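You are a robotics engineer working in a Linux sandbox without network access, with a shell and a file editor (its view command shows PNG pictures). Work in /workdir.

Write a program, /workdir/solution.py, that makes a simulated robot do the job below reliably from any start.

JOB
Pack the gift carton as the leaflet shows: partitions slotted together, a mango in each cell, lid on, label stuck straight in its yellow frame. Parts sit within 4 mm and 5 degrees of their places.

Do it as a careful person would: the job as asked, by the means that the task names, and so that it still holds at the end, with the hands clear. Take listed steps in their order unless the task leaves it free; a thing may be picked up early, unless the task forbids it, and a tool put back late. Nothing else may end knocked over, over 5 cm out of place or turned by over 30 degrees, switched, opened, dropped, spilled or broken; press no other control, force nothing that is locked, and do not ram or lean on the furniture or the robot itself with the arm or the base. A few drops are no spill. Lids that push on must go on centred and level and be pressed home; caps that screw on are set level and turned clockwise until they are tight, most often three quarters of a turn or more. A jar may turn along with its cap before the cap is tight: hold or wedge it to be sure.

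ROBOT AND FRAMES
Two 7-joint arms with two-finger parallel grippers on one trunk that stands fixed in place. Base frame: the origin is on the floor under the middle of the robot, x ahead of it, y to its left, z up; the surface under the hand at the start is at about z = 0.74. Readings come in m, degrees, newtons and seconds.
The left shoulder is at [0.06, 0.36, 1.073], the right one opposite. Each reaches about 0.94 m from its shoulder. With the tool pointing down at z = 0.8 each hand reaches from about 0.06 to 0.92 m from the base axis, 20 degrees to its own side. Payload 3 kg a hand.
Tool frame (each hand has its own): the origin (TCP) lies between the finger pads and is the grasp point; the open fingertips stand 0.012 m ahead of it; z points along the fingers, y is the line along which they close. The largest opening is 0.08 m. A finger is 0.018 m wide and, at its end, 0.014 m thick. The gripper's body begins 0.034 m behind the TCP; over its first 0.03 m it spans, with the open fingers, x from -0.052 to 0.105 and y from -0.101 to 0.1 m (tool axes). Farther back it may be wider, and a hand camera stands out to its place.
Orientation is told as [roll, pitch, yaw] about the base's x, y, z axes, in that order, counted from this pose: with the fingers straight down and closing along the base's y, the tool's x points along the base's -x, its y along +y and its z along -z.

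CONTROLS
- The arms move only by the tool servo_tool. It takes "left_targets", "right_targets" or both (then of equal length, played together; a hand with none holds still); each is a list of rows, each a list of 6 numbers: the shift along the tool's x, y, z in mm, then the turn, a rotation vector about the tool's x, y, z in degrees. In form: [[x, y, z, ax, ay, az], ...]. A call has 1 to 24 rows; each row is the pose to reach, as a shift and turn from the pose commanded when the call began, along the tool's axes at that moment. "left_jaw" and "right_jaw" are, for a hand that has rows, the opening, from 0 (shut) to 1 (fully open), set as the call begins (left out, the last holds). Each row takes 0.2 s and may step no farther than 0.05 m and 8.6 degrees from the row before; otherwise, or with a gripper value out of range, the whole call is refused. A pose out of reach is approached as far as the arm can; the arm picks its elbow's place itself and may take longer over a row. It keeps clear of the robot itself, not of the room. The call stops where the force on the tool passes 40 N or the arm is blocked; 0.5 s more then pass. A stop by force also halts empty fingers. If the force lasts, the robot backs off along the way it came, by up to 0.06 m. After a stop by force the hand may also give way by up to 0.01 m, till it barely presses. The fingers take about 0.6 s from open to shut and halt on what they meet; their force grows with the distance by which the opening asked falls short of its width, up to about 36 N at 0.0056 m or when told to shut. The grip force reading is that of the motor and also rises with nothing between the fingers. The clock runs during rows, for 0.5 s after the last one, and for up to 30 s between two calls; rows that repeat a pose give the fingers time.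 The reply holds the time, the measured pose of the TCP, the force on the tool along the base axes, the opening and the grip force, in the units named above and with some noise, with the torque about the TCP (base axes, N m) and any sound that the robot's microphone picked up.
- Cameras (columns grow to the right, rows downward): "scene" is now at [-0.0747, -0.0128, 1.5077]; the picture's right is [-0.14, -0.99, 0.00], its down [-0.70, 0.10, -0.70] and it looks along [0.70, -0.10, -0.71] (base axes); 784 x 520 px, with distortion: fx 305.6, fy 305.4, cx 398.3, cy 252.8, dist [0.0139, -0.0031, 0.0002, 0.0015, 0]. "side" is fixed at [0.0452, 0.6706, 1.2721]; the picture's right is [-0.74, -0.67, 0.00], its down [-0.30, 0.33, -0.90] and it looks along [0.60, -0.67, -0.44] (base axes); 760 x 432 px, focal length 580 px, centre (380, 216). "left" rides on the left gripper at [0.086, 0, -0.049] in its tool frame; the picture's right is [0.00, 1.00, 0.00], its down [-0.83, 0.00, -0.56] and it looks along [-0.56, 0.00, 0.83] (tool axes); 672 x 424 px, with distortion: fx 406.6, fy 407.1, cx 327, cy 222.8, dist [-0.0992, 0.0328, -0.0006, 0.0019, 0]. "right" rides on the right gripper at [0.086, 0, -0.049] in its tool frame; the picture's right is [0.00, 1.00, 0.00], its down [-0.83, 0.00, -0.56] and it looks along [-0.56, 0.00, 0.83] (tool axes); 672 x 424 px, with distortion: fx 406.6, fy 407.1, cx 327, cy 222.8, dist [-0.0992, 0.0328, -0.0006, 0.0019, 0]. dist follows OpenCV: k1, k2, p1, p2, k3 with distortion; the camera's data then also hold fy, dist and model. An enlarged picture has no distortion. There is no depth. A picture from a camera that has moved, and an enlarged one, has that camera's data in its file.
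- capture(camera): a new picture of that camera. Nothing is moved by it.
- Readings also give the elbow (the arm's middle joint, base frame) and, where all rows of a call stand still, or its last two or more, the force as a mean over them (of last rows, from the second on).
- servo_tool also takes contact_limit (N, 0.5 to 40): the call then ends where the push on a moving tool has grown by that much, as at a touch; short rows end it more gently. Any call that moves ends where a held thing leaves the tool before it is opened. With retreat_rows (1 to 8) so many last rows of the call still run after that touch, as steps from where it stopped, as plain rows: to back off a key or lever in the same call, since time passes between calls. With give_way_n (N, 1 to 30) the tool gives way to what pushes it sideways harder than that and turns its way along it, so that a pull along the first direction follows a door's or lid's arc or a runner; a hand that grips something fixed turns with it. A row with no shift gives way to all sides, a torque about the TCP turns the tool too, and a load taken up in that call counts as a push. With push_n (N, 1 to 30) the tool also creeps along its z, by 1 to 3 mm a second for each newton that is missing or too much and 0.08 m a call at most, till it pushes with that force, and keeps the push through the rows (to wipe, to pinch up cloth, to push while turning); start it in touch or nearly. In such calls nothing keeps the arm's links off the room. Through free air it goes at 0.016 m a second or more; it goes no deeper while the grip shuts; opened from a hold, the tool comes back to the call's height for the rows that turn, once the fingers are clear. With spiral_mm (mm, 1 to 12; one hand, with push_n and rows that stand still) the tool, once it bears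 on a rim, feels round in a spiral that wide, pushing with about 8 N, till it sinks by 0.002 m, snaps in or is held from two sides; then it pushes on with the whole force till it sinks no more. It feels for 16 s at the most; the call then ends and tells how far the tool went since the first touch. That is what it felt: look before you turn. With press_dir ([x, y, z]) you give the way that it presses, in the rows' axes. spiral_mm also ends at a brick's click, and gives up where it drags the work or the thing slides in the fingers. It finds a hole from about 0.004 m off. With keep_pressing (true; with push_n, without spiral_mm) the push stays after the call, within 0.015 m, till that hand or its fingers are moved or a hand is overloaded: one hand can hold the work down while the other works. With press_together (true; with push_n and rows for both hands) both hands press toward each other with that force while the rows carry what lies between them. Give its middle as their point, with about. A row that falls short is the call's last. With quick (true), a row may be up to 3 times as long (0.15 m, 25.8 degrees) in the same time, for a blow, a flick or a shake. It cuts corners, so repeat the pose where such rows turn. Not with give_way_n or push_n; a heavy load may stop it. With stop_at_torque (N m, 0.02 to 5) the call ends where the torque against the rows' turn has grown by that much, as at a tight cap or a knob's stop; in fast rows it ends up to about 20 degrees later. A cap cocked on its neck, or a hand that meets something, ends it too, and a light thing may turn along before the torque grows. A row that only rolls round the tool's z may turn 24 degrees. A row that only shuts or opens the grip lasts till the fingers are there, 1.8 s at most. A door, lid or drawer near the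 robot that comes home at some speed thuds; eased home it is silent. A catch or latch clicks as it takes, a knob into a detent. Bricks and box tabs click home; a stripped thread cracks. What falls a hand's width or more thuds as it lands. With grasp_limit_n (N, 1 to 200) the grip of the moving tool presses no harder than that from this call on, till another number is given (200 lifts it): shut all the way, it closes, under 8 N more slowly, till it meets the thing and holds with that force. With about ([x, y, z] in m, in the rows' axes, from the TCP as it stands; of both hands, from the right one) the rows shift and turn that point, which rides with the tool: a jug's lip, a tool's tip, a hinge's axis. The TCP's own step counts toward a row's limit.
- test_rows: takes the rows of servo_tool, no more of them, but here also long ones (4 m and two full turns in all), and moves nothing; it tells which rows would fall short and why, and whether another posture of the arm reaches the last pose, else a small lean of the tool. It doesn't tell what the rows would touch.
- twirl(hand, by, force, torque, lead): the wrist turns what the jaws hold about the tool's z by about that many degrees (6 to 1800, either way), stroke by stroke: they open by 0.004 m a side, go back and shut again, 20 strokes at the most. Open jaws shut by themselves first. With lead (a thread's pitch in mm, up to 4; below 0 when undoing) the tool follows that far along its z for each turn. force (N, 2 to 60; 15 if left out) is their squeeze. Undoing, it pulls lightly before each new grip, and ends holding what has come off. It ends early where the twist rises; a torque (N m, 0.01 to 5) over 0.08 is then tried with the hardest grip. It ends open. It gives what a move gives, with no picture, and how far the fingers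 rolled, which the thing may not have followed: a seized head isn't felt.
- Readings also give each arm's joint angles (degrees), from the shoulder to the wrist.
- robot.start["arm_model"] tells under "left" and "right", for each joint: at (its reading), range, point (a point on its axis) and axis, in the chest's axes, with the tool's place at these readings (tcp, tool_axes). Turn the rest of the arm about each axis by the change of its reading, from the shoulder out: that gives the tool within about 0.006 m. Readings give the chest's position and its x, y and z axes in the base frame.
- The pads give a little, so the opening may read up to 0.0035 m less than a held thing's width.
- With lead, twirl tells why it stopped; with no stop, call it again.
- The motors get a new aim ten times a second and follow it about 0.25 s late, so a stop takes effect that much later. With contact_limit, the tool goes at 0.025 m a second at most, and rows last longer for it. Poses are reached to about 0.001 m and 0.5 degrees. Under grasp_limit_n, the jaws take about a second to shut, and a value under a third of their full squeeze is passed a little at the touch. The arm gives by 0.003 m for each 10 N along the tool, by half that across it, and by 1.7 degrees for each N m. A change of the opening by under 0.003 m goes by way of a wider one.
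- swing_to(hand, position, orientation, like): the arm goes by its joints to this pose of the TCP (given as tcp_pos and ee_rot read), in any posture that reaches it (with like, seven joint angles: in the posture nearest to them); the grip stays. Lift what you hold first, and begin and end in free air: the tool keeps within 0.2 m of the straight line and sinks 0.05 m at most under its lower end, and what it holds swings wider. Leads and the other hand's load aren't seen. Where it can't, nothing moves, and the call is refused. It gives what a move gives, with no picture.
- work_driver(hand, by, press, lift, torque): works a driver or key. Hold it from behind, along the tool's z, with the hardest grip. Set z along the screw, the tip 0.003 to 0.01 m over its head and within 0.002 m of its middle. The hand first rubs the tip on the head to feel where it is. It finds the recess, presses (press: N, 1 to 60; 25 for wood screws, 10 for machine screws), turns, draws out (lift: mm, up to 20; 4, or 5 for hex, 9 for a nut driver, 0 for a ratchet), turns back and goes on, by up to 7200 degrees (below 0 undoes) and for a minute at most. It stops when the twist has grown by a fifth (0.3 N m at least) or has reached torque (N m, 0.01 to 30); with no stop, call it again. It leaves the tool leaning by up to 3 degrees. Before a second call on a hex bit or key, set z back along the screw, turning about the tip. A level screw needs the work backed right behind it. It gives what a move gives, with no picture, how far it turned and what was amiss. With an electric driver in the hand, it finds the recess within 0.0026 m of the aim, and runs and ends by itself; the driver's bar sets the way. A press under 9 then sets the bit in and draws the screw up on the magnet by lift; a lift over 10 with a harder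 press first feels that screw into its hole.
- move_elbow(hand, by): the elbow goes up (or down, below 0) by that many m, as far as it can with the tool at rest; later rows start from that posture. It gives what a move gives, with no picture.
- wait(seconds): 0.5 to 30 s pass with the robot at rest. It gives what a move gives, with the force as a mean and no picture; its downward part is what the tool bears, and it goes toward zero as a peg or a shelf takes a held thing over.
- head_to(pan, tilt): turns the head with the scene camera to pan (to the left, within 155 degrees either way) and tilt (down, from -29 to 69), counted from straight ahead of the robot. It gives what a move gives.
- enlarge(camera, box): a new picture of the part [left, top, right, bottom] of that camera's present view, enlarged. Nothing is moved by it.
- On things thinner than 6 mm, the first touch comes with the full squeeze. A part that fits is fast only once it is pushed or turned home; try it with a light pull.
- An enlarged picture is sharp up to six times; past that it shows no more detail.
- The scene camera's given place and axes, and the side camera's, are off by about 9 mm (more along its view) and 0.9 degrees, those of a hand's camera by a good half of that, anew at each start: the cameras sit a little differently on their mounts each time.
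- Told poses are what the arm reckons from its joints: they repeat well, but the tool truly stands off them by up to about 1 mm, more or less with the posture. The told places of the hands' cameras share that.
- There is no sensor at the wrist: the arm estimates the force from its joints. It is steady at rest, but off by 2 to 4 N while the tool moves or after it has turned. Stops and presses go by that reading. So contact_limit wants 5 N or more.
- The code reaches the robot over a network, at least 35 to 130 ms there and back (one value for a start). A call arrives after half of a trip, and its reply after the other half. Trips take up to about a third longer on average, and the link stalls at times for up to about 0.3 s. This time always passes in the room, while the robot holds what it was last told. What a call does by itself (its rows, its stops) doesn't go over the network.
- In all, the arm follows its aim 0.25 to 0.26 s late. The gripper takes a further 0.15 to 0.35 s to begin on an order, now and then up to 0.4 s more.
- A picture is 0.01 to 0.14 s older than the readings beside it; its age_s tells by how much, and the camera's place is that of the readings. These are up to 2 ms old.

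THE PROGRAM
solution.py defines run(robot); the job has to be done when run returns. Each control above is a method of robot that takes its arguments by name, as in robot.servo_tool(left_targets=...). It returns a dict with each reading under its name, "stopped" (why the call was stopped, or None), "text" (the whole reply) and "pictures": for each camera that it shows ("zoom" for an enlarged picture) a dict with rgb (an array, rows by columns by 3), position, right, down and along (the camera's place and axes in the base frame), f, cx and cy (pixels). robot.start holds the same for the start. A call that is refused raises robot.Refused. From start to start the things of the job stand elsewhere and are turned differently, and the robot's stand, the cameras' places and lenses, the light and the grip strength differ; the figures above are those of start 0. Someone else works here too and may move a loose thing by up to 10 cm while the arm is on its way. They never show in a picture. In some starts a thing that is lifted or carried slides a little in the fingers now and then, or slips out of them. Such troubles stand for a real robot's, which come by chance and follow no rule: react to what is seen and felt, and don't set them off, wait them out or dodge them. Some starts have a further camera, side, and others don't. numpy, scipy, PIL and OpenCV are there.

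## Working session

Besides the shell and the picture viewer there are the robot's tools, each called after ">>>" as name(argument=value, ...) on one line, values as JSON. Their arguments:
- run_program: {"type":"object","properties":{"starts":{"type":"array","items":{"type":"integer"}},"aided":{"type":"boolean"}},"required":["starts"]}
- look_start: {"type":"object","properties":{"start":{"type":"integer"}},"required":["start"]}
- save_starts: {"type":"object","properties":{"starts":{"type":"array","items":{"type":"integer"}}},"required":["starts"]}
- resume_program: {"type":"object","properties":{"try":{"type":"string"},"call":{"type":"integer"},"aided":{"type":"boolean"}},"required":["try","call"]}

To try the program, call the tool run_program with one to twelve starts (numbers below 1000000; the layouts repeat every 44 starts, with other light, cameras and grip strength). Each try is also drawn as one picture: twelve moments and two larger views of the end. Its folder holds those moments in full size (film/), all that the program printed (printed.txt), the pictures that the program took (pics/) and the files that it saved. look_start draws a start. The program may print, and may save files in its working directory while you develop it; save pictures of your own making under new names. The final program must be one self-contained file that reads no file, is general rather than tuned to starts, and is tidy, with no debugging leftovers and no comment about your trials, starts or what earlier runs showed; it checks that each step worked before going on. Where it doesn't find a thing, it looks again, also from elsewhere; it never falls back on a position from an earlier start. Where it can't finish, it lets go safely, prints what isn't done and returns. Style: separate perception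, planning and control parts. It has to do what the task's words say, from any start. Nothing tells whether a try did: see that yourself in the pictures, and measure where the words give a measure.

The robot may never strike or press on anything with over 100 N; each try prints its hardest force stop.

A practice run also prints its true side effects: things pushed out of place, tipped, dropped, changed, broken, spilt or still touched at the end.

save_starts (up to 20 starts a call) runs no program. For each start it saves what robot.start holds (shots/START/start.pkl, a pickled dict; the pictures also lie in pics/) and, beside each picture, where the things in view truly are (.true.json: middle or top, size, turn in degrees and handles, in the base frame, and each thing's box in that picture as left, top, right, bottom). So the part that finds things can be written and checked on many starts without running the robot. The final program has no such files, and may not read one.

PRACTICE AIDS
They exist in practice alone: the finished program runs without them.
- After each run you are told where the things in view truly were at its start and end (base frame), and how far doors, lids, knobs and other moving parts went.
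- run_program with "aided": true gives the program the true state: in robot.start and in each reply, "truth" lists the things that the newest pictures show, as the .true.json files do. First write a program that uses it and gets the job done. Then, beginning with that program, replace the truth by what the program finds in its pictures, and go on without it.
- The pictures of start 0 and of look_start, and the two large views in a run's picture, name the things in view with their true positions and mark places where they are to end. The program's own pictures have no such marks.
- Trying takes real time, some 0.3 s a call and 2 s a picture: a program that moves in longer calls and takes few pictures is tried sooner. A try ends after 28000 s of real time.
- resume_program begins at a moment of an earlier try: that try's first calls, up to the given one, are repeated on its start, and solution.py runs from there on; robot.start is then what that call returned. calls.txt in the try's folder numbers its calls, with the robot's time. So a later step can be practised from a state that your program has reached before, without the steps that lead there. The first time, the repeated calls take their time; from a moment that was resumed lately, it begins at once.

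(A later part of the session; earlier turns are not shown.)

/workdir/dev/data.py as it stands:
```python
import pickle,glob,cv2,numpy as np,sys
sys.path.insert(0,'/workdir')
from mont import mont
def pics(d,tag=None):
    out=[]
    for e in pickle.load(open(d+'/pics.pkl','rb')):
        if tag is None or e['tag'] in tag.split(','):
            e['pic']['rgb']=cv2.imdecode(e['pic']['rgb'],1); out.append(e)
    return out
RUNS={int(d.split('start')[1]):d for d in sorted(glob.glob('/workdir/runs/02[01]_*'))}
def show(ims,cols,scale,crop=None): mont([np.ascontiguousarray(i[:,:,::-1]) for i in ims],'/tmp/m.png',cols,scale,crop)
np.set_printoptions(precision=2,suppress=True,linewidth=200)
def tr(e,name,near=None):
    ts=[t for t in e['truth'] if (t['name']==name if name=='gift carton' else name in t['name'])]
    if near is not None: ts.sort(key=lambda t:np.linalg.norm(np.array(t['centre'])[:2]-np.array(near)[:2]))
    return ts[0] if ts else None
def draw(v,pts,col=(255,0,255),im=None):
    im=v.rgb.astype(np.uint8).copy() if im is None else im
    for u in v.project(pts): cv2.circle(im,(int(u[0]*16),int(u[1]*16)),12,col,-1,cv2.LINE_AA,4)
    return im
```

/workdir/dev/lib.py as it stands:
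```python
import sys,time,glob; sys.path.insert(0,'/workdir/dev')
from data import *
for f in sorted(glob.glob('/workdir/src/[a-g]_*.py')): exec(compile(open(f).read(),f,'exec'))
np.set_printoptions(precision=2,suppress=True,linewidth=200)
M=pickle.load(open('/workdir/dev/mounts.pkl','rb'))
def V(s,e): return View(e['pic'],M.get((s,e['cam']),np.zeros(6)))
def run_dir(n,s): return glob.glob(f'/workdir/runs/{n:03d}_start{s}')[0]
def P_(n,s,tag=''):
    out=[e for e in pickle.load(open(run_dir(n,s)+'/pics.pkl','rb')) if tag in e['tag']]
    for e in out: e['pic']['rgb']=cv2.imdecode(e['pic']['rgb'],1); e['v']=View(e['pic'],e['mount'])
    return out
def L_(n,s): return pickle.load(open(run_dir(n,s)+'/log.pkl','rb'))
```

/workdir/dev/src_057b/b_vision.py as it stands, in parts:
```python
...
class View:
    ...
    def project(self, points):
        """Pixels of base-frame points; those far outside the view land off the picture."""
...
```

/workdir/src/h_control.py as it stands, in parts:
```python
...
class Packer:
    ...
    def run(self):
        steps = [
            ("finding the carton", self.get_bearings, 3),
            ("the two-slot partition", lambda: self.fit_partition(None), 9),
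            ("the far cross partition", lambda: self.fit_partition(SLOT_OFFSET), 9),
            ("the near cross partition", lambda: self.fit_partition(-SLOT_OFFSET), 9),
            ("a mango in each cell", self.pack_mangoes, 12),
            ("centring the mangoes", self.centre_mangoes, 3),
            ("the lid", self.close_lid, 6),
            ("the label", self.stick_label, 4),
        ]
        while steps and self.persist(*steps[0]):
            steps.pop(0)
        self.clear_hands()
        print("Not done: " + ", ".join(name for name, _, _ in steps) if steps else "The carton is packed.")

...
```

>>> run_program(starts=[153,154,158,160,163,164,165,166,167,168,169,170], aided=true)

```text
start 153: the program ran to its end; ended at 842 s after 513 calls; force stops 0; side effects: none; picture: runs/061_start153/film.png
truly, at the start (base frame, m): two-slot partition middle [0.695, 0.105, 0.774], turned 0.0 degrees; one-slot partition middle [0.695, 0.14, 0.774], turned 0.0 degrees; one-slot partition middle [0.695, 0.175, 0.774], turned 0.0 degrees; gift mango middle [0.585, 0.245, 0.773], turned 2.0 degrees; gift mango middle [0.586, 0.344, 0.773], turned 175.0 degrees; gift mango middle [0.7, 0.252, 0.772], turned -4.0 degrees; gift mango middle [0.703, 0.335, 0.773], turned 1.0 degrees; gift mango middle [0.821, 0.254, 0.773], turned -178.0 degrees; gift mango middle [0.82, 0.335, 0.773], turned -4.0 degrees; carton lid middle [0.567, -0.373, 0.774], turned -131.0 degrees; class label middle [0.847, -0.36, 0.808], turned -90.0 degrees; gift carton middle [0.695, -0.06, 0.779], turned -90.0 degrees; gift carton board middle [0.695, -0.06, 0.774], turned -90.0 degrees; gift carton leaflet middle [0.985, -0.06, 0.873], turned -90.0 degrees;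 folded orange t-shirt middle [0.694, 0.557, 0.769], turned -89.0 degrees; folded orange t-shirt middle [0.688, 0.563, 0.75], turned -91.0 degrees
truly, at the end (base frame, m): two-slot partition middle [0.694, -0.061, 0.778], turned 180.0 degrees; one-slot partition middle [0.736, -0.061, 0.778], turned -90.0 degrees; one-slot partition middle [0.653, -0.061, 0.778], turned -90.0 degrees; gift mango middle [0.776, -0.117, 0.777], turned -92.0 degrees; gift mango middle [0.779, -0.004, 0.776], turned -88.0 degrees; gift mango middle [0.694, -0.117, 0.776], turned -90.0 degrees; gift mango middle [0.695, -0.003, 0.777], turned -91.0 degrees; gift mango middle [0.612, -0.001, 0.777], turned -91.0 degrees; gift mango middle [0.611, -0.118, 0.777], turned -92.0 degrees; carton lid middle [0.695, -0.059, 0.81], turned -90.0 degrees; class label middle [0.628, -0.059, 0.813], turned -90.0 degrees; folded orange t-shirt middle [0.694, 0.557, 0.769], turned -89.0 degrees; folded orange t-shirt middle [0.688, 0.563, 0.75], turned -91.0 degrees
the two-slot partition: it slipped out of the fingers
0 [ -2  -8 -11] [ -2  -8 -12]; 0 [ 1 -5 -5] [ 1 -4 -7]; 0 [-1  3  5] [0 4 3]; 1 [ 7 -5 -3] [ 9 -6 -5]; 1 [ 4 -2  1] [ 6 -3  0]; END [-1  2 -2] [ 2 -1  2] [0 2 0] [ 0  0 -1] [ 1  2 -1] [ 0  1 -2]
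pinch 1 8 [56.4 -1.1  8.7]
(-1.3, -0.2, -0.0) (-0.9, -0.3, -0.5) (-0.6, -0.3, -1.0) The label is 1.2 mm and 0.2 degrees off its place.
The carton is packed.

start 154: the program ran to its end; ended at 522 s after 362 calls; force stops 0; side effects: none; picture: runs/061_start154/film.png
truly, at the start (base frame, m): two-slot partition middle [0.695, 0.155, 0.774], turned 0.0 degrees; one-slot partition middle [0.695, 0.19, 0.774], turned 0.0 degrees; one-slot partition middle [0.695, 0.225, 0.774], turned 0.0 degrees; gift mango middle [0.585, 0.295, 0.773], turned 2.0 degrees; gift mango middle [0.586, 0.394, 0.773], turned 175.0 degrees; gift mango middle [0.7, 0.302, 0.772], turned -4.0 degrees; gift mango middle [0.703, 0.385, 0.773], turned 1.0 degrees; gift mango middle [0.821, 0.304, 0.773], turned -178.0 degrees; gift mango middle [0.82, 0.385, 0.773], turned -4.0 degrees; carton lid middle [0.59, -0.33, 0.774], turned 135.0 degrees; class label middle [0.847, -0.31, 0.808], turned -90.0 degrees; gift carton middle [0.695, -0.01, 0.779], turned -90.0 degrees; gift carton board middle [0.695, -0.01, 0.774], turned -90.0 degrees; folded orange t-shirt middle [0.694, 0.607, 0.769], turned -89.0 degrees; folded orange t-shirt middle [0.688, 0.613, 0.75], turned -91.0 degrees
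truly, at the end (base frame, m): two-slot partition middle [0.694, -0.011, 0.778], turned 0.0 degrees; one-slot partition middle [0.736, -0.012, 0.778], turned -90.0 degrees; one-slot partition middle [0.652, -0.011, 0.778], turned -90.0 degrees; gift mango middle [0.778, -0.068, 0.777], turned -89.0 degrees; gift mango middle [0.777, 0.047, 0.777], turned -91.0 degrees; gift mango middle [0.694, 0.047, 0.776], turned -90.0 degrees; gift mango middle [0.693, -0.07, 0.777], turned -92.0 degrees; gift mango middle [0.611, 0.046, 0.777], turned -90.0 degrees; gift mango middle [0.61, -0.07, 0.777], turned -93.0 degrees; carton lid middle [0.693, -0.01, 0.81], turned -90.0 degrees; class label middle [0.627, -0.009, 0.813], turned -91.0 degrees; folded orange t-shirt middle [0.694, 0.607, 0.769], turned -89.0 degrees; folded orange t-shirt middle [0.688, 0.613, 0.75], turned -91.0 degrees
END [1 1 1] [ 0  0 -1] [0 0 0] [-1 -1 -2] [ 0 -1  0] [-1 -1 -3]
pinch 1 12 [56.7 -2.3 12.9]
(-2.2, -1.0, -0.0) (-2.0, -1.0, -0.5) (-1.2, -1.3, -0.5) (2.0, -0.2, 2.0) (0.6, 0.9, 1.5) (1.6, 2.4, 3.0) (1.1, 2.1, 2.5) (0.6, 1.5, -2.5) (1.2, 0.3, -1.5) (0.1, 0.2, -0.5) The label is 0.7 mm and 1.1 degrees off its place.
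The carton is packed.

start 158: the program ran to its end; ended at 658 s after 409 calls; force stops 0; side effects: none; picture: runs/061_start158/film.png
truly, at the start (base frame, m): two-slot partition middle [0.695, 0.105, 0.774], turned 0.0 degrees; one-slot partition middle [0.695, 0.14, 0.774], turned 0.0 degrees; one-slot partition middle [0.695, 0.175, 0.774], turned 0.0 degrees; gift mango middle [0.585, 0.245, 0.773], turned 2.0 degrees; gift mango middle [0.586, 0.344, 0.773], turned 175.0 degrees; gift mango middle [0.7, 0.252, 0.772], turned -4.0 degrees; gift mango middle [0.703, 0.335, 0.773], turned 1.0 degrees; gift mango middle [0.821, 0.254, 0.773], turned -178.0 degrees; gift mango middle [0.82, 0.335, 0.773], turned -4.0 degrees; carton lid middle [0.568, -0.407, 0.774], turned -128.0 degrees; class label middle [0.847, -0.36, 0.808], turned -90.0 degrees; gift carton middle [0.695, -0.06, 0.779], turned -90.0 degrees; gift carton board middle [0.695, -0.06, 0.774], turned -90.0 degrees; folded orange t-shirt middle [0.694, 0.557, 0.769], turned -89.0 degrees; folded orange t-shirt middle [0.688, 0.563, 0.75], turned -91.0 degrees
truly, at the end (base frame, m): two-slot partition middle [0.695, -0.059, 0.778], turned 0.0 degrees; one-slot partition middle [0.736, -0.059, 0.778], turned -90.0 degrees; one-slot partition middle [0.653, -0.058, 0.778], turned -90.0 degrees; gift mango middle [0.778, -0.117, 0.777], turned -89.0 degrees; gift mango middle [0.778, -0.004, 0.777], turned -89.0 degrees; gift mango middle [0.695, -0.117, 0.776], turned -91.0 degrees; gift mango middle [0.695, -0.002, 0.777], turned -92.0 degrees; gift mango middle [0.612, 0.0, 0.777], turned -91.0 degrees; gift mango middle [0.612, -0.116, 0.777], turned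 -92.0 degrees; carton lid middle [0.694, -0.057, 0.81], turned -90.0 degrees; class label middle [0.629, -0.057, 0.813], turned -90.0 degrees; folded orange t-shirt middle [0.694, 0.557, 0.769], turned -89.0 degrees; folded orange t-shirt middle [0.688, 0.563, 0.75], turned -91.0 degrees
1 [9 7 3] [11  6  2]; 1 [ 4  5 -3] [ 5  4 -3]; END [0 0 1] [-1 -3  1] [ 0  0 -1] [ 0 -1 -2] [-1  1 -1] [ 0  1 -2]
pinch 1 9 [55.9  0.5  9.4]
(0.8, -1.6, -0.5) (0.3, -1.6, -0.5) (0.2, -1.2, 0.5) (1.1, 0.2, -0.5) The label is 0.7 mm and 0.1 degrees off its place.
The carton is packed.

start 160: the program ran to its end; ended at 550 s after 369 calls; force stops 0; side effects: none; picture: runs/061_start160/film.png
truly, at the start (base frame, m): two-slot partition middle [0.645, 0.055, 0.774], turned 0.0 degrees; one-slot partition middle [0.645, 0.09, 0.774], turned 0.0 degrees; one-slot partition middle [0.645, 0.125, 0.774], turned 0.0 degrees; gift mango middle [0.535, 0.195, 0.773], turned 2.0 degrees; gift mango middle [0.536, 0.294, 0.773], turned 175.0 degrees; gift mango middle [0.65, 0.202, 0.772], turned -4.0 degrees; gift mango middle [0.653, 0.285, 0.773], turned 1.0 degrees; gift mango middle [0.771, 0.204, 0.773], turned -178.0 degrees; gift mango middle [0.77, 0.285, 0.773], turned -4.0 degrees; carton lid middle [0.574, -0.428, 0.774], turned 61.0 degrees; class label middle [0.797, -0.41, 0.808], turned -90.0 degrees; gift carton middle [0.645, -0.11, 0.779], turned -90.0 degrees; gift carton board middle [0.645, -0.11, 0.774], turned -90.0 degrees; folded orange t-shirt middle [0.644, 0.507, 0.769], turned -89.0 degrees
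truly, at the end (base frame, m): two-slot partition middle [0.643, -0.109, 0.778], turned 0.0 degrees; one-slot partition middle [0.684, -0.108, 0.778], turned -90.0 degrees; one-slot partition middle [0.601, -0.109, 0.778], turned -90.0 degrees; gift mango middle [0.726, -0.169, 0.777], turned -90.0 degrees; gift mango middle [0.642, -0.166, 0.777], turned -89.0 degrees; gift mango middle [0.644, -0.05, 0.776], turned -90.0 degrees; gift mango middle [0.726, -0.051, 0.777], turned -91.0 degrees; gift mango middle [0.561, -0.05, 0.777], turned -91.0 degrees; gift mango middle [0.561, -0.167, 0.777], turned -91.0 degrees; carton lid middle [0.642, -0.107, 0.81], turned -90.0 degrees; class label middle [0.577, -0.108, 0.813], turned -92.0 degrees; folded orange t-shirt middle [0.644, 0.507, 0.769], turned -89.0 degrees; folded orange t-shirt middle [0.638, 0.513, 0.75], turned -91.0 degrees
END [ 0 -2  0] [-1  1  1] [0 1 0] [ 0  0 -1] [ 1  1 -1] [ 1  0 -1]
pinch 1 0 [56.3  1.1  1. ]
(-1.2, 0.6, 1.5) (1.2, -0.7, -2.0) (0.6, -0.6, -1.0) The label is 1.1 mm and 1.5 degrees off its place.
The carton is packed.

start 163: the program ran to its end; ended at 584 s after 386 calls; force stops 0; side effects: none; picture: runs/061_start163/film.png
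truly, at the start (base frame, m): two-slot partition middle [0.645, 0.105, 0.774], turned 0.0 degrees; one-slot partition middle [0.645, 0.14, 0.774], turned 0.0 degrees; one-slot partition middle [0.645, 0.175, 0.774], turned 0.0 degrees; gift mango middle [0.535, 0.245, 0.773], turned 2.0 degrees; gift mango middle [0.536, 0.344, 0.773], turned 175.0 degrees; gift mango middle [0.438, 0.104, 0.765], turned 133.0 degrees; gift mango middle [0.653, 0.335, 0.773], turned 1.0 degrees; gift mango middle [0.771, 0.255, 0.773], turned -178.0 degrees; gift mango middle [0.77, 0.336, 0.773], turned -4.0 degrees; carton lid middle [0.587, -0.442, 0.774], turned 23.0 degrees; class label middle [0.797, -0.36, 0.808], turned -90.0 degrees; gift carton middle [0.645, -0.06, 0.779], turned -90.0 degrees; gift carton board middle [0.645, -0.06, 0.774], turned -90.0 degrees; folded orange t-shirt middle [0.643, 0.558, 0.769], turned -89.0 degrees; folded orange t-shirt middle [0.637, 0.563, 0.75], turned -91.0 degrees
truly, at the end (base frame, m): two-slot partition middle [0.645, -0.056, 0.778], turned 0.0 degrees; one-slot partition middle [0.687, -0.056, 0.778], turned -90.0 degrees; one-slot partition middle [0.604, -0.057, 0.778], turned -90.0 degrees; gift mango middle [0.727, -0.115, 0.777], turned -89.0 degrees; gift mango middle [0.728, 0.003, 0.777], turned -90.0 degrees; gift mango middle [0.563, 0.003, 0.777], turned 90.0 degrees; gift mango middle [0.646, -0.114, 0.777], turned -92.0 degrees; gift mango middle [0.564, -0.114, 0.777], turned -91.0 degrees; gift mango middle [0.644, 0.003, 0.777], turned -91.0 degrees; carton lid middle [0.644, -0.055, 0.81], turned -90.0 degrees; class label middle [0.578, -0.055, 0.813], turned -90.0 degrees; folded orange t-shirt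 middle [0.643, 0.558, 0.769], turned -89.0 degrees; folded orange t-shirt middle [0.637, 0.563, 0.75], turned -91.0 degrees
2 [8 4 1] [8 2 0]; 5 [10 -3 -2] [10 -2 -5]; 5 [0 0 7] [-1  1  6]; 5 [1 0 5] [1 1 3]; END [-1 -1  1] [0 0 0] [1 1 0] [ 1  0 -2] [ 1 -1 -1] [-1  1 -1]
pinch 1 0 [56.3  0.1 -0.6]
(-0.3, 2.3, 0.5) (0.3, -0.1, -0.5) (-0.3, 0.1, 0.5) The label is 0.4 mm and 0.6 degrees off its place.
The carton is packed.

start 164: the program ran to its end; ended at 496 s after 342 calls; force stops 0; side effects: none; picture: runs/061_start164/film.png
truly, at the start (base frame, m): two-slot partition middle [0.645, 0.105, 0.774], turned 0.0 degrees; one-slot partition middle [0.645, 0.14, 0.774], turned 0.0 degrees; one-slot partition middle [0.645, 0.175, 0.774], turned 0.0 degrees; gift mango middle [0.535, 0.245, 0.773], turned 2.0 degrees; gift mango middle [0.536, 0.344, 0.773], turned 175.0 degrees; gift mango middle [0.65, 0.252, 0.772], turned -4.0 degrees; gift mango middle [0.653, 0.335, 0.773], turned 1.0 degrees; gift mango middle [0.771, 0.254, 0.773], turned -178.0 degrees; gift mango middle [0.77, 0.335, 0.773], turned -4.0 degrees; carton lid middle [0.601, -0.436, 0.774], turned 109.0 degrees; class label middle [0.797, -0.36, 0.808], turned -90.0 degrees; gift carton middle [0.645, -0.06, 0.779], turned -90.0 degrees; gift carton board middle [0.645, -0.06, 0.774], turned -90.0 degrees; folded orange t-shirt middle [0.644, 0.557, 0.769], turned -89.0 degrees; folded orange t-shirt middle [0.638, 0.563, 0.75], turned -91.0 degrees; gift carton leaflet middle [0.935, -0.06, 0.873], turned -90.0 degrees
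truly, at the end (base frame, m): two-slot partition middle [0.645, -0.059, 0.778], turned 0.0 degrees; one-slot partition middle [0.686, -0.059, 0.778], turned -90.0 degrees; one-slot partition middle [0.604, -0.059, 0.778], turned -90.0 degrees; gift mango middle [0.728, -0.119, 0.777], turned -90.0 degrees; gift mango middle [0.727, -0.001, 0.777], turned -91.0 degrees; gift mango middle [0.645, 0.0, 0.776], turned -90.0 degrees; gift mango middle [0.645, -0.115, 0.777], turned -91.0 degrees; gift mango middle [0.563, -0.001, 0.777], turned -91.0 degrees; gift mango middle [0.562, -0.117, 0.777], turned -91.0 degrees; carton lid middle [0.646, -0.057, 0.81], turned -90.0 degrees; class label middle [0.58, -0.057, 0.813], turned -90.0 degrees; folded orange t-shirt middle [0.644, 0.557, 0.769], turned -89.0 degrees; folded orange t-shirt middle [0.638, 0.563, 0.75], turned -91.0 degrees
END [ 1 -2  0] [ 0  0 -1] [0 1 0] [ 1  1 -1] [ 2 -1 -1] [ 1 -1 -1]
pinch 1 0 [52.9  0.4 -0. ]
(-1.6, -1.2, 1.0) (-0.7, -1.1, -1.0) (-1.8, -1.0, 0.0) (-1.7, -1.0, -0.5) (-1.7, -1.0, 0.0) (1.2, 0.6, 0.5) (1.9, 2.6, -1.0) (1.6, 2.7, -0.5) (-0.2, -0.0, -0.5) (-0.2, -0.0, -0.5) The label is 0.2 mm and 0.1 degrees off its place.
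The carton is packed.

start 165: the program ran to its end; ended at 596 s after 398 calls; force stops 0; side effects: none; picture: runs/061_start165/film.png
truly, at the start (base frame, m): two-slot partition middle [0.645, 0.005, 0.774], turned 0.0 degrees; one-slot partition middle [0.645, 0.04, 0.774], turned 0.0 degrees; one-slot partition middle [0.645, 0.075, 0.774], turned 0.0 degrees; gift mango middle [0.535, 0.145, 0.773], turned 2.0 degrees; gift mango middle [0.536, 0.244, 0.773], turned 175.0 degrees; gift mango middle [0.436, 0.01, 0.765], turned 113.0 degrees; gift mango middle [0.653, 0.235, 0.773], turned 1.0 degrees; gift mango middle [0.771, 0.154, 0.773], turned -178.0 degrees; gift mango middle [0.77, 0.235, 0.773], turned -4.0 degrees; carton lid middle [0.589, -0.532, 0.774], turned -96.0 degrees; class label middle [0.797, -0.46, 0.808], turned -90.0 degrees; gift carton middle [0.645, -0.16, 0.779], turned -90.0 degrees; gift carton board middle [0.645, -0.16, 0.774], turned -90.0 degrees; folded orange t-shirt middle [0.644, 0.457, 0.769], turned -89.0 degrees; folded orange t-shirt middle [0.638, 0.463, 0.75], turned -91.0 degrees; gift carton leaflet middle [0.944, -0.187, 0.873], turned -91.0 degrees
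truly, at the end (base frame, m): two-slot partition middle [0.646, -0.162, 0.778], turned 0.0 degrees; one-slot partition middle [0.687, -0.161, 0.778], turned 90.0 degrees; one-slot partition middle [0.604, -0.161, 0.778], turned -90.0 degrees; gift mango middle [0.729, -0.219, 0.777], turned -90.0 degrees; gift mango middle [0.73, -0.105, 0.777], turned -91.0 degrees; gift mango middle [0.565, -0.101, 0.777], turned 85.0 degrees; gift mango middle [0.645, -0.219, 0.777], turned -88.0 degrees; gift mango middle [0.561, -0.218, 0.777], turned -92.0 degrees; gift mango middle [0.647, -0.105, 0.777], turned -91.0 degrees; carton lid middle [0.646, -0.162, 0.81], turned -90.0 degrees; class label middle [0.581, -0.161, 0.813], turned -91.0 degrees; folded orange t-shirt middle [0.644, 0.457, 0.769], turned -89.0 degrees; folded orange t-shirt middle [0.638, 0.463, 0.75], turned -91.0 degrees
5 [-3  6 26] [-2 17  3]; 5 [  7   3 -13] [  9   5 -16]; 5 [ -3   6 -11] [ -2   8 -14]; centring the mangoes: the left arm was stopped: stopped in row 2 (left hand): the held thing left the tool; the commanded pose is now the measured one
5 [ 1  1 -4] [ 1  4 -6]; END [0 1 0] [ 1 -1 -1] [ 2  3 -5] [-1  0  2] [-2  2 -2] [ 1 -1 -1]
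pinch 1 0 [54.7  2.1  1. ]
(-0.4, 0.4, 1.0) (-0.2, 1.0, 0.0) The label is 1.1 mm and 0.3 degrees off its place.
The carton is packed.

start 166: the program ran to its end; ended at 665 s after 443 calls; force stops 0; side effects: none; picture: runs/061_start166/film.png
truly, at the start (base frame, m): two-slot partition middle [0.645, 0.105, 0.774], turned 0.0 degrees; one-slot partition middle [0.645, 0.14, 0.774], turned 0.0 degrees; one-slot partition middle [0.645, 0.175, 0.774], turned 0.0 degrees; gift mango middle [0.535, 0.245, 0.773], turned 2.0 degrees; gift mango middle [0.536, 0.344, 0.773], turned 175.0 degrees; gift mango middle [0.65, 0.252, 0.772], turned -4.0 degrees; gift mango middle [0.653, 0.335, 0.773], turned 1.0 degrees; gift mango middle [0.771, 0.254, 0.773], turned -178.0 degrees; gift mango middle [0.77, 0.335, 0.773], turned -4.0 degrees; carton lid middle [0.564, -0.446, 0.773], turned 22.0 degrees; class label middle [0.797, -0.36, 0.808], turned -90.0 degrees; gift carton middle [0.645, -0.06, 0.779], turned -90.0 degrees; gift carton board middle [0.645, -0.06, 0.774], turned -90.0 degrees; folded orange t-shirt middle [0.644, 0.557, 0.769], turned -89.0 degrees; folded orange t-shirt middle [0.638, 0.563, 0.75], turned -91.0 degrees
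truly, at the end (base frame, m): two-slot partition middle [0.646, -0.061, 0.778], turned 0.0 degrees; one-slot partition middle [0.687, -0.061, 0.778], turned -90.0 degrees; one-slot partition middle [0.605, -0.061, 0.778], turned -90.0 degrees; gift mango middle [0.727, -0.118, 0.777], turned -92.0 degrees; gift mango middle [0.729, -0.002, 0.777], turned -90.0 degrees; gift mango middle [0.646, -0.001, 0.777], turned -90.0 degrees; gift mango middle [0.648, -0.119, 0.777], turned -91.0 degrees; gift mango middle [0.562, -0.003, 0.777], turned -90.0 degrees; gift mango middle [0.564, -0.119, 0.777], turned -91.0 degrees; carton lid middle [0.647, -0.059, 0.81], turned -90.0 degrees; class label middle [0.581, -0.06, 0.813], turned -88.0 degrees; folded orange t-shirt middle [0.644, 0.557, 0.769], turned -89.0 degrees; folded orange t-shirt middle [0.638, 0.563, 0.75], turned -91.0 degrees
the near cross partition: it slipped out of the fingers
0 [3 1 4] [ 3 -2 -1]; 0 [-2 -2 -6] [-2 -2 -8]; 3 [-6 -2 -1] [-7 -2 -1]; END [-2  1 -2] [-1  1  0] [0 2 0] [ 1  0 -1] [-1  0  0] [ 1  0 -1]
pinch 1 0 [55.5 -0.6 -1.2]
(-1.3, 0.1, -1.5) (-1.6, 0.7, -1.0) (-1.7, 0.8, 0.0) (0.6, 1.1, 1.0) (0.1, 0.2, 1.5) The label is 0.7 mm and 1.1 degrees off its place.
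The carton is packed.

start 167: the program ran to its end; ended at 506 s after 333 calls; force stops 0; side effects: none; picture: runs/061_start167/film.png
truly, at the start (base frame, m): two-slot partition middle [0.645, 0.105, 0.774], turned 0.0 degrees; one-slot partition middle [0.645, 0.14, 0.774], turned 0.0 degrees; one-slot partition middle [0.645, 0.175, 0.774], turned 0.0 degrees; gift mango middle [0.535, 0.245, 0.773], turned 2.0 degrees; gift mango middle [0.536, 0.344, 0.773], turned 175.0 degrees; gift mango middle [0.65, 0.252, 0.772], turned -4.0 degrees; gift mango middle [0.653, 0.335, 0.773], turned 1.0 degrees; gift mango middle [0.771, 0.255, 0.773], turned -178.0 degrees; gift mango middle [0.77, 0.336, 0.773], turned -4.0 degrees; carton lid middle [0.544, -0.424, 0.773], turned 9.0 degrees; class label middle [0.797, -0.36, 0.808], turned -90.0 degrees; folded orange t-shirt middle [0.643, 0.558, 0.769], turned -89.0 degrees; folded orange t-shirt middle [0.637, 0.563, 0.75], turned -91.0 degrees; gift carton middle [0.645, -0.06, 0.779], turned -90.0 degrees; gift carton board middle [0.645, -0.06, 0.774], turned -90.0 degrees; gift carton leaflet middle [0.935, -0.06, 0.873], turned -90.0 degrees
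truly, at the end (base frame, m): two-slot partition middle [0.646, -0.058, 0.778], turned 0.0 degrees; one-slot partition middle [0.687, -0.059, 0.778], turned -90.0 degrees; one-slot partition middle [0.604, -0.058, 0.778], turned -90.0 degrees; gift mango middle [0.729, -0.118, 0.777], turned -92.0 degrees; gift mango middle [0.729, -0.002, 0.777], turned -91.0 degrees; gift mango middle [0.646, -0.001, 0.776], turned -89.0 degrees; gift mango middle [0.646, -0.117, 0.777], turned -91.0 degrees; gift mango middle [0.563, -0.001, 0.777], turned -90.0 degrees; gift mango middle [0.563, -0.117, 0.777], turned -90.0 degrees; carton lid middle [0.645, -0.058, 0.81], turned -90.0 degrees; class label middle [0.578, -0.058, 0.813], turned -90.0 degrees; folded orange t-shirt middle [0.643, 0.558, 0.769], turned -89.0 degrees; folded orange t-shirt middle [0.637, 0.563, 0.75], turned -91.0 degrees
END [ 1 -2 -2] [ 1 -2 -1] [ 1 -1  1] [ 1 -1 -1] [ 1 -1  0] [ 1 -1  0]
pinch 1 0 [54.9  0.2 -0.2]
(-0.9, -0.5, -0.5) (-0.9, -0.5, -0.5) The label is 1.3 mm and 0.2 degrees off its place.
The carton is packed.

start 168: the program ran to its end; ended at 637 s after 453 calls; force stops 0; side effects: none; picture: runs/061_start168/film.png
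truly, at the start (base frame, m): two-slot partition middle [0.645, 0.205, 0.774], turned 0.0 degrees; one-slot partition middle [0.645, 0.24, 0.774], turned 0.0 degrees; one-slot partition middle [0.645, 0.275, 0.774], turned 0.0 degrees; gift mango middle [0.535, 0.345, 0.773], turned 2.0 degrees; gift mango middle [0.536, 0.444, 0.773], turned 175.0 degrees; gift mango middle [0.65, 0.352, 0.772], turned -4.0 degrees; gift mango middle [0.653, 0.435, 0.773], turned 1.0 degrees; gift mango middle [0.771, 0.354, 0.773], turned -178.0 degrees; gift mango middle [0.77, 0.435, 0.773], turned -4.0 degrees; carton lid middle [0.631, -0.346, 0.774], turned -87.0 degrees; class label middle [0.797, -0.26, 0.808], turned -90.0 degrees; gift carton middle [0.645, 0.04, 0.779], turned -90.0 degrees; gift carton board middle [0.645, 0.04, 0.774], turned -90.0 degrees; folded orange t-shirt middle [0.644, 0.657, 0.769], turned -89.0 degrees; gift carton leaflet middle [0.937, 0.051, 0.873], turned -90.0 degrees; folded orange t-shirt middle [0.638, 0.663, 0.75], turned -91.0 degrees
truly, at the end (base frame, m): two-slot partition middle [0.645, 0.047, 0.778], turned 0.0 degrees; one-slot partition middle [0.687, 0.047, 0.778], turned -90.0 degrees; one-slot partition middle [0.603, 0.048, 0.778], turned -90.0 degrees; gift mango middle [0.728, -0.012, 0.777], turned -92.0 degrees; gift mango middle [0.728, 0.107, 0.776], turned 95.0 degrees; gift mango middle [0.644, -0.012, 0.776], turned -90.0 degrees; gift mango middle [0.646, 0.105, 0.777], turned -92.0 degrees; gift mango middle [0.56, 0.105, 0.777], turned -89.0 degrees; gift mango middle [0.562, -0.012, 0.777], turned -92.0 degrees; carton lid middle [0.645, 0.048, 0.81], turned -90.0 degrees; class label middle [0.578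, 0.055, 0.813], turned -93.0 degrees; folded orange t-shirt middle [0.644, 0.657, 0.769], turned -89.0 degrees; folded orange t-shirt middle [0.638, 0.663, 0.75], turned -91.0 degrees
1 [ -6   7 -11] [-6  8 -8]; 5 [ 1 -3  0] [ 1 -3 -1]; 1 [-1  5 -6] [ 1  6 -4]; 1 [ 0  4 -1] [2 5 2]; END [ 1  0 -1] [-1  3  6] [0 1 0] [ 1  0 -2] [-2  1  1] [ 1 -1 -2]
pinch 1 5 [57.2  1.   5.1]
(0.7, 1.3, 0.0) (1.1, 1.2, -0.5) (1.3, 0.7, -0.5) (1.7, -7.8, -0.5) (1.2, -8.0, -0.0) (0.0, 1.3, 0.0) (-0.8, -4.2, 0.5) (-1.1, -2.7, 1.0) (0.3, -0.3, 0.0) (-0.3, -0.2, 0.5) The label is 6.3 mm and 2.7 degrees off its place.
the label: it is not straight in its frame
The label is 6.3 mm and 2.7 degrees off its place.
the label: it is not straight in its frame
The label is 6.4 mm and 2.7 degrees off its place.
the label: it is not straight in its frame
The label is 6.4 mm and 2.7 degrees off its place.
the label: it is not straight in its frame
Not done: the label

start 169: the program ran to its end; ended at 461 s after 323 calls; force stops 0; side effects: none; picture: runs/061_start169/film.png
truly, at the start (base frame, m): two-slot partition middle [0.645, 0.205, 0.774], turned 0.0 degrees; one-slot partition middle [0.645, 0.24, 0.774], turned 0.0 degrees; one-slot partition middle [0.645, 0.275, 0.774], turned 0.0 degrees; gift mango middle [0.535, 0.345, 0.773], turned 2.0 degrees; gift mango middle [0.536, 0.444, 0.773], turned 175.0 degrees; gift mango middle [0.65, 0.352, 0.772], turned -4.0 degrees; gift mango middle [0.653, 0.435, 0.773], turned 1.0 degrees; gift mango middle [0.771, 0.355, 0.773], turned -178.0 degrees; gift mango middle [0.77, 0.436, 0.773], turned -4.0 degrees; carton lid middle [0.591, -0.316, 0.774], turned -177.0 degrees; class label middle [0.797, -0.26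, 0.808], turned -90.0 degrees; gift carton middle [0.645, 0.04, 0.779], turned -90.0 degrees; gift carton board middle [0.645, 0.04, 0.774], turned -90.0 degrees; gift carton leaflet middle [0.947, -0.078, 0.873], turned -90.0 degrees
truly, at the end (base frame, m): two-slot partition middle [0.645, 0.041, 0.778], turned 0.0 degrees; one-slot partition middle [0.687, 0.041, 0.778], turned -90.0 degrees; one-slot partition middle [0.603, 0.042, 0.778], turned -90.0 degrees; gift mango middle [0.728, -0.018, 0.777], turned -91.0 degrees; gift mango middle [0.728, 0.098, 0.777], turned 90.0 degrees; gift mango middle [0.645, -0.016, 0.776], turned -90.0 degrees; gift mango middle [0.644, 0.097, 0.777], turned -91.0 degrees; gift mango middle [0.561, 0.098, 0.777], turned -91.0 degrees; gift mango middle [0.562, -0.019, 0.777], turned -91.0 degrees; carton lid middle [0.645, 0.042, 0.81], turned -90.0 degrees; class label middle [0.581, 0.042, 0.813], turned -91.0 degrees; folded orange t-shirt middle [0.643, 0.658, 0.769], turned -89.0 degrees; folded orange t-shirt middle [0.637, 0.663, 0.75], turned -91.0 degrees
END [ 0 -1 -1] [ 0 -1  0] [0 0 0] [-1 -2 -1] [-1 -2 -1] [ 0 -2 -1]
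pinch 1 5 [53.7 -1.3  5.5]
(-2.3, -0.7, 1.0) (-2.2, -0.2, -0.0) (-1.9, -0.3, -0.5) (1.5, 0.0, -0.0) (1.5, -0.0, 0.0) The label is 2.0 mm and 0.7 degrees off its place.
The carton is packed.

start 170: the program ran to its end; ended at 504 s after 344 calls; force stops 0; side effects: none; picture: runs/061_start170/film.png
truly, at the start (base frame, m): two-slot partition middle [0.645, 0.105, 0.774], turned 0.0 degrees; one-slot partition middle [0.645, 0.14, 0.774], turned 0.0 degrees; one-slot partition middle [0.645, 0.175, 0.774], turned 0.0 degrees; gift mango middle [0.535, 0.245, 0.773], turned 2.0 degrees; gift mango middle [0.536, 0.344, 0.773], turned 175.0 degrees; gift mango middle [0.65, 0.252, 0.772], turned -4.0 degrees; gift mango middle [0.653, 0.335, 0.773], turned 1.0 degrees; gift mango middle [0.771, 0.255, 0.773], turned -178.0 degrees; gift mango middle [0.77, 0.336, 0.773], turned -4.0 degrees; carton lid middle [0.525, -0.401, 0.774], turned 111.0 degrees; class label middle [0.797, -0.36, 0.808], turned -90.0 degrees; gift carton middle [0.645, -0.06, 0.779], turned -90.0 degrees; gift carton board middle [0.645, -0.06, 0.774], turned -90.0 degrees; folded orange t-shirt middle [0.643, 0.558, 0.769], turned -89.0 degrees; folded orange t-shirt middle [0.637, 0.563, 0.75], turned -91.0 degrees; gift carton leaflet middle [0.943, -0.082, 0.873], turned -90.0 degrees
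truly, at the end (base frame, m): two-slot partition middle [0.644, -0.058, 0.778], turned 0.0 degrees; one-slot partition middle [0.685, -0.059, 0.778], turned -90.0 degrees; one-slot partition middle [0.602, -0.058, 0.778], turned -90.0 degrees; gift mango middle [0.725, -0.117, 0.777], turned -90.0 degrees; gift mango middle [0.727, -0.001, 0.777], turned -91.0 degrees; gift mango middle [0.643, 0.001, 0.776], turned -90.0 degrees; gift mango middle [0.644, -0.117, 0.777], turned -92.0 degrees; gift mango middle [0.561, -0.001, 0.777], turned -91.0 degrees; gift mango middle [0.561, -0.117, 0.777], turned -92.0 degrees; carton lid middle [0.642, -0.057, 0.81], turned -90.0 degrees; class label middle [0.575, -0.057, 0.813], turned -90.0 degrees; folded orange t-shirt middle [0.643, 0.558, 0.769], turned -89.0 degrees; folded orange t-shirt middle [0.637, 0.563, 0.75], turned -91.0 degrees
0 [-2 -3  1] [-1 -3  0]; END [-1  0  0] [ 0  0 -1] [0 1 0] [ 1  0 -2] [ 0  0 -1] [ 1 -1 -2]
pinch 1 0 [53.7 -2.4  1.6]
(-1.6, -1.4, -1.5) (-1.2, -0.8, 2.0) (-0.9, 0.2, -1.0) (-1.5, 0.0, -0.0) The label is 1.1 mm and 0.4 degrees off its place.
The carton is packed.
```

```bash
cd /workdir/dev; cat lt.py; python lt.py 61 168 lay_label; ls ../start0/pics ../runs/061_start168 | head -30
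```

```text
from lib import *
n=int(sys.argv[1])
for s in map(int,sys.argv[2].split(',')):
    L=L_(n,s); print(s); c0=None; last=None
    for i,(tag,r) in enumerate(L):
        if not any(k in tag for k in sys.argv[3].split(',')) or 'look' in tag or 't' not in r or 'truth' not in r or r['right_tcp_pos'][2]>.9: continue
        lab=[t for t in r['truth'] if 'label' in t['name']][0]; lid=[t for t in r['truth'] if 'lid' in t['name']][0]
        c=np.array(lid['centre'])+turn(UP*(lid['yaw']+90))@[-.066,0,.003]; c0=c if c0 is None else c0
        print(' ',i,tag[-9:],'tcp',((np.array(r['right_tcp_pos'])-c)*1000-[0,0,12]).round(1),round(r['right_gripper_width']*1000),np.round(r['right_ft_force']).astype(int),'lab',((np.array(lab['centre'])-c)[:2]*1000).round().astype(int),round(lab['foot_top_z'][0]*1000-813),round(lab['foot_top_z'][1]*1000-813),'t',lab['tilt'],round(lab['yaw']-lid['yaw']),'lid',((c-c0)*1000).round().astype(int),lid['tilt'])
168
  300 settle/go tcp [ 0.2 -6.8 58.9] 0 [3 3 1] lab [  0 -21] 8 72 t 66 -1 lid [0 0 0] 0
  301 settle/go tcp [ 0.7 -5.4 61.2] 0 [2 3 0] lab [  0 -19] 10 74 t 66 -1 lid [0 0 0] 0
  302 lay_label tcp [ 1.2 12.8 14.3] 0 [1 3 0] lab [  1 -11] 0 27 t 8 0 lid [ 0 -1  0] 0
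  304 eer_label tcp [ 0.5 13.3 14.5] 0 [2 1 1] lab [  1 -10] 0 28 t 9 0 lid [-1 -2  0] 0
  306 eer_label tcp [ 0.8 12.2 14.5] 0 [ 3  1 -1] lab [  1 -11] 0 28 t 11 0 lid [-1 -2  0] 0
  308 fold/feel tcp [ 1.3 12.4 11.6] 0 [-2  0  1] lab [  1 -11] 0 25 t 4 0 lid [-2 -2  0] 0
  309 el/loosen tcp [ 1.3  9.4 11.6] 5 [-2  0  1] lab [  2 -15] 0 26 t 6 0 lid [-2  1  0] 0
  311 abel/shut tcp [ 1.1  6.1 11.4] 0 [-1  0  0] lab [  1 -17] 0 26 t 4 0 lid [-2  4  0] 0
  313 eer_label tcp [-0.8 13.7 14.5] 0 [-1  1  0] lab [ -1 -10] 0 29 t 12 0 lid [-1  3  0] 0
  315 fold/feel tcp [ 0.  13.8  9.8] 0 [0 1 0] lab [  0 -10] 0 24 t 0 0 lid [-2  3  0] 0
  316 el/loosen tcp [ 0.2 12.9  9.6] 5 [ 0  1 -1] lab [  0 -12] 0 24 t 2 0 lid [-2  3  0] 0
  318 abel/shut tcp [-0.9  9.4  9.8] 0 [0 0 2] lab [ -1 -14] 0 24 t 1 0 lid [-1  7  0] 0
  320 eer_label tcp [ 0.4 11.5 12.3] 0 [0 0 1] lab [  0 -12] 0 28 t 8 -1 lid [-1  7  1] 0
  322 fold/feel tcp [ 0.6 12.   9.5] 0 [0 1 1] lab [  0 -12] 0 24 t 1 -1 lid [-1  7  0] 0
  323 el/loosen tcp [ 0.5 12.1  9.5] 5 [0 0 0] lab [  0 -11] 0 24 t 1 -1 lid [-1  7  0] 0
  325 lay_label tcp [ 0.5 16.6 13.1] 11 [-1  0  0] lab [ 0 -7] 0 28 t 16 -1 lid [-1  7  0] 0
  326 lay_label tcp [-0.  21.7 13.4] 17 [ 0 -1 -1] lab [ 0 -1] 0 29 t 21 -1 lid [-1  6  0] 0
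  327 lay_label tcp [ 0.2 23.7 11.8] 23 [ 0  0 -1] lab [-1  3] 0 27 t 20 -3 lid [-1  6  0] 0
  328 lay_label tcp [ 0.2 26.2  6.1] 28 [0 0 0] lab [-1  5] 0 14 t 5 -3 lid [-1  7  0] 0
  329 lay_label tcp [ 0.2 28.6  2. ] 34 [ 0  0 -1] lab [-1  6] 0 0 t 0 -3 lid [-1  7  0] 0
  330 _label/go tcp [ 0.3 28.7 32. ] 34 [-1  0 -2] lab [-1  6] 0 0 t 0 -3 lid [-1  7  0] 0
../runs/061_start168:
calls.txt
film
film.png
log.pkl
pics
pics.pkl
printed.txt
solution.py

../start0/pics:
000_left.json
000_left.png
000_right.json
000_right.png
000_scene.json
000_scene.png
000_side.json
000_side.png
```

```bash
cd /workdir/dev; cat > t43.py <<'EOF'
from lib import *
P=P_(61,168,'stick_label'); ims=[]
for e in P:
    if 'lay_label' in e['tag'] or len(ims) in (12,):
        lid=[t for t in e['truth'] if 'lid' in t['name']][0]; c=e['v'].project(np.array(lid['centre'])+[-.066,0,.003]).astype(int)
        im=cv2.resize(e['pic']['rgb'][max(0,c[1]-130):c[1]+130,max(0,c[0]-170):c[0]+170],(340,260)); cv2.putText(im,f"{e['call']} {e['tag'].split('/')[-2]} {e['w']}",(2,14),0,.45,(0,255,0),1); ims.append(im)
show(ims,4,1)
EOF
python t43.py
```

```text
(no output)
```

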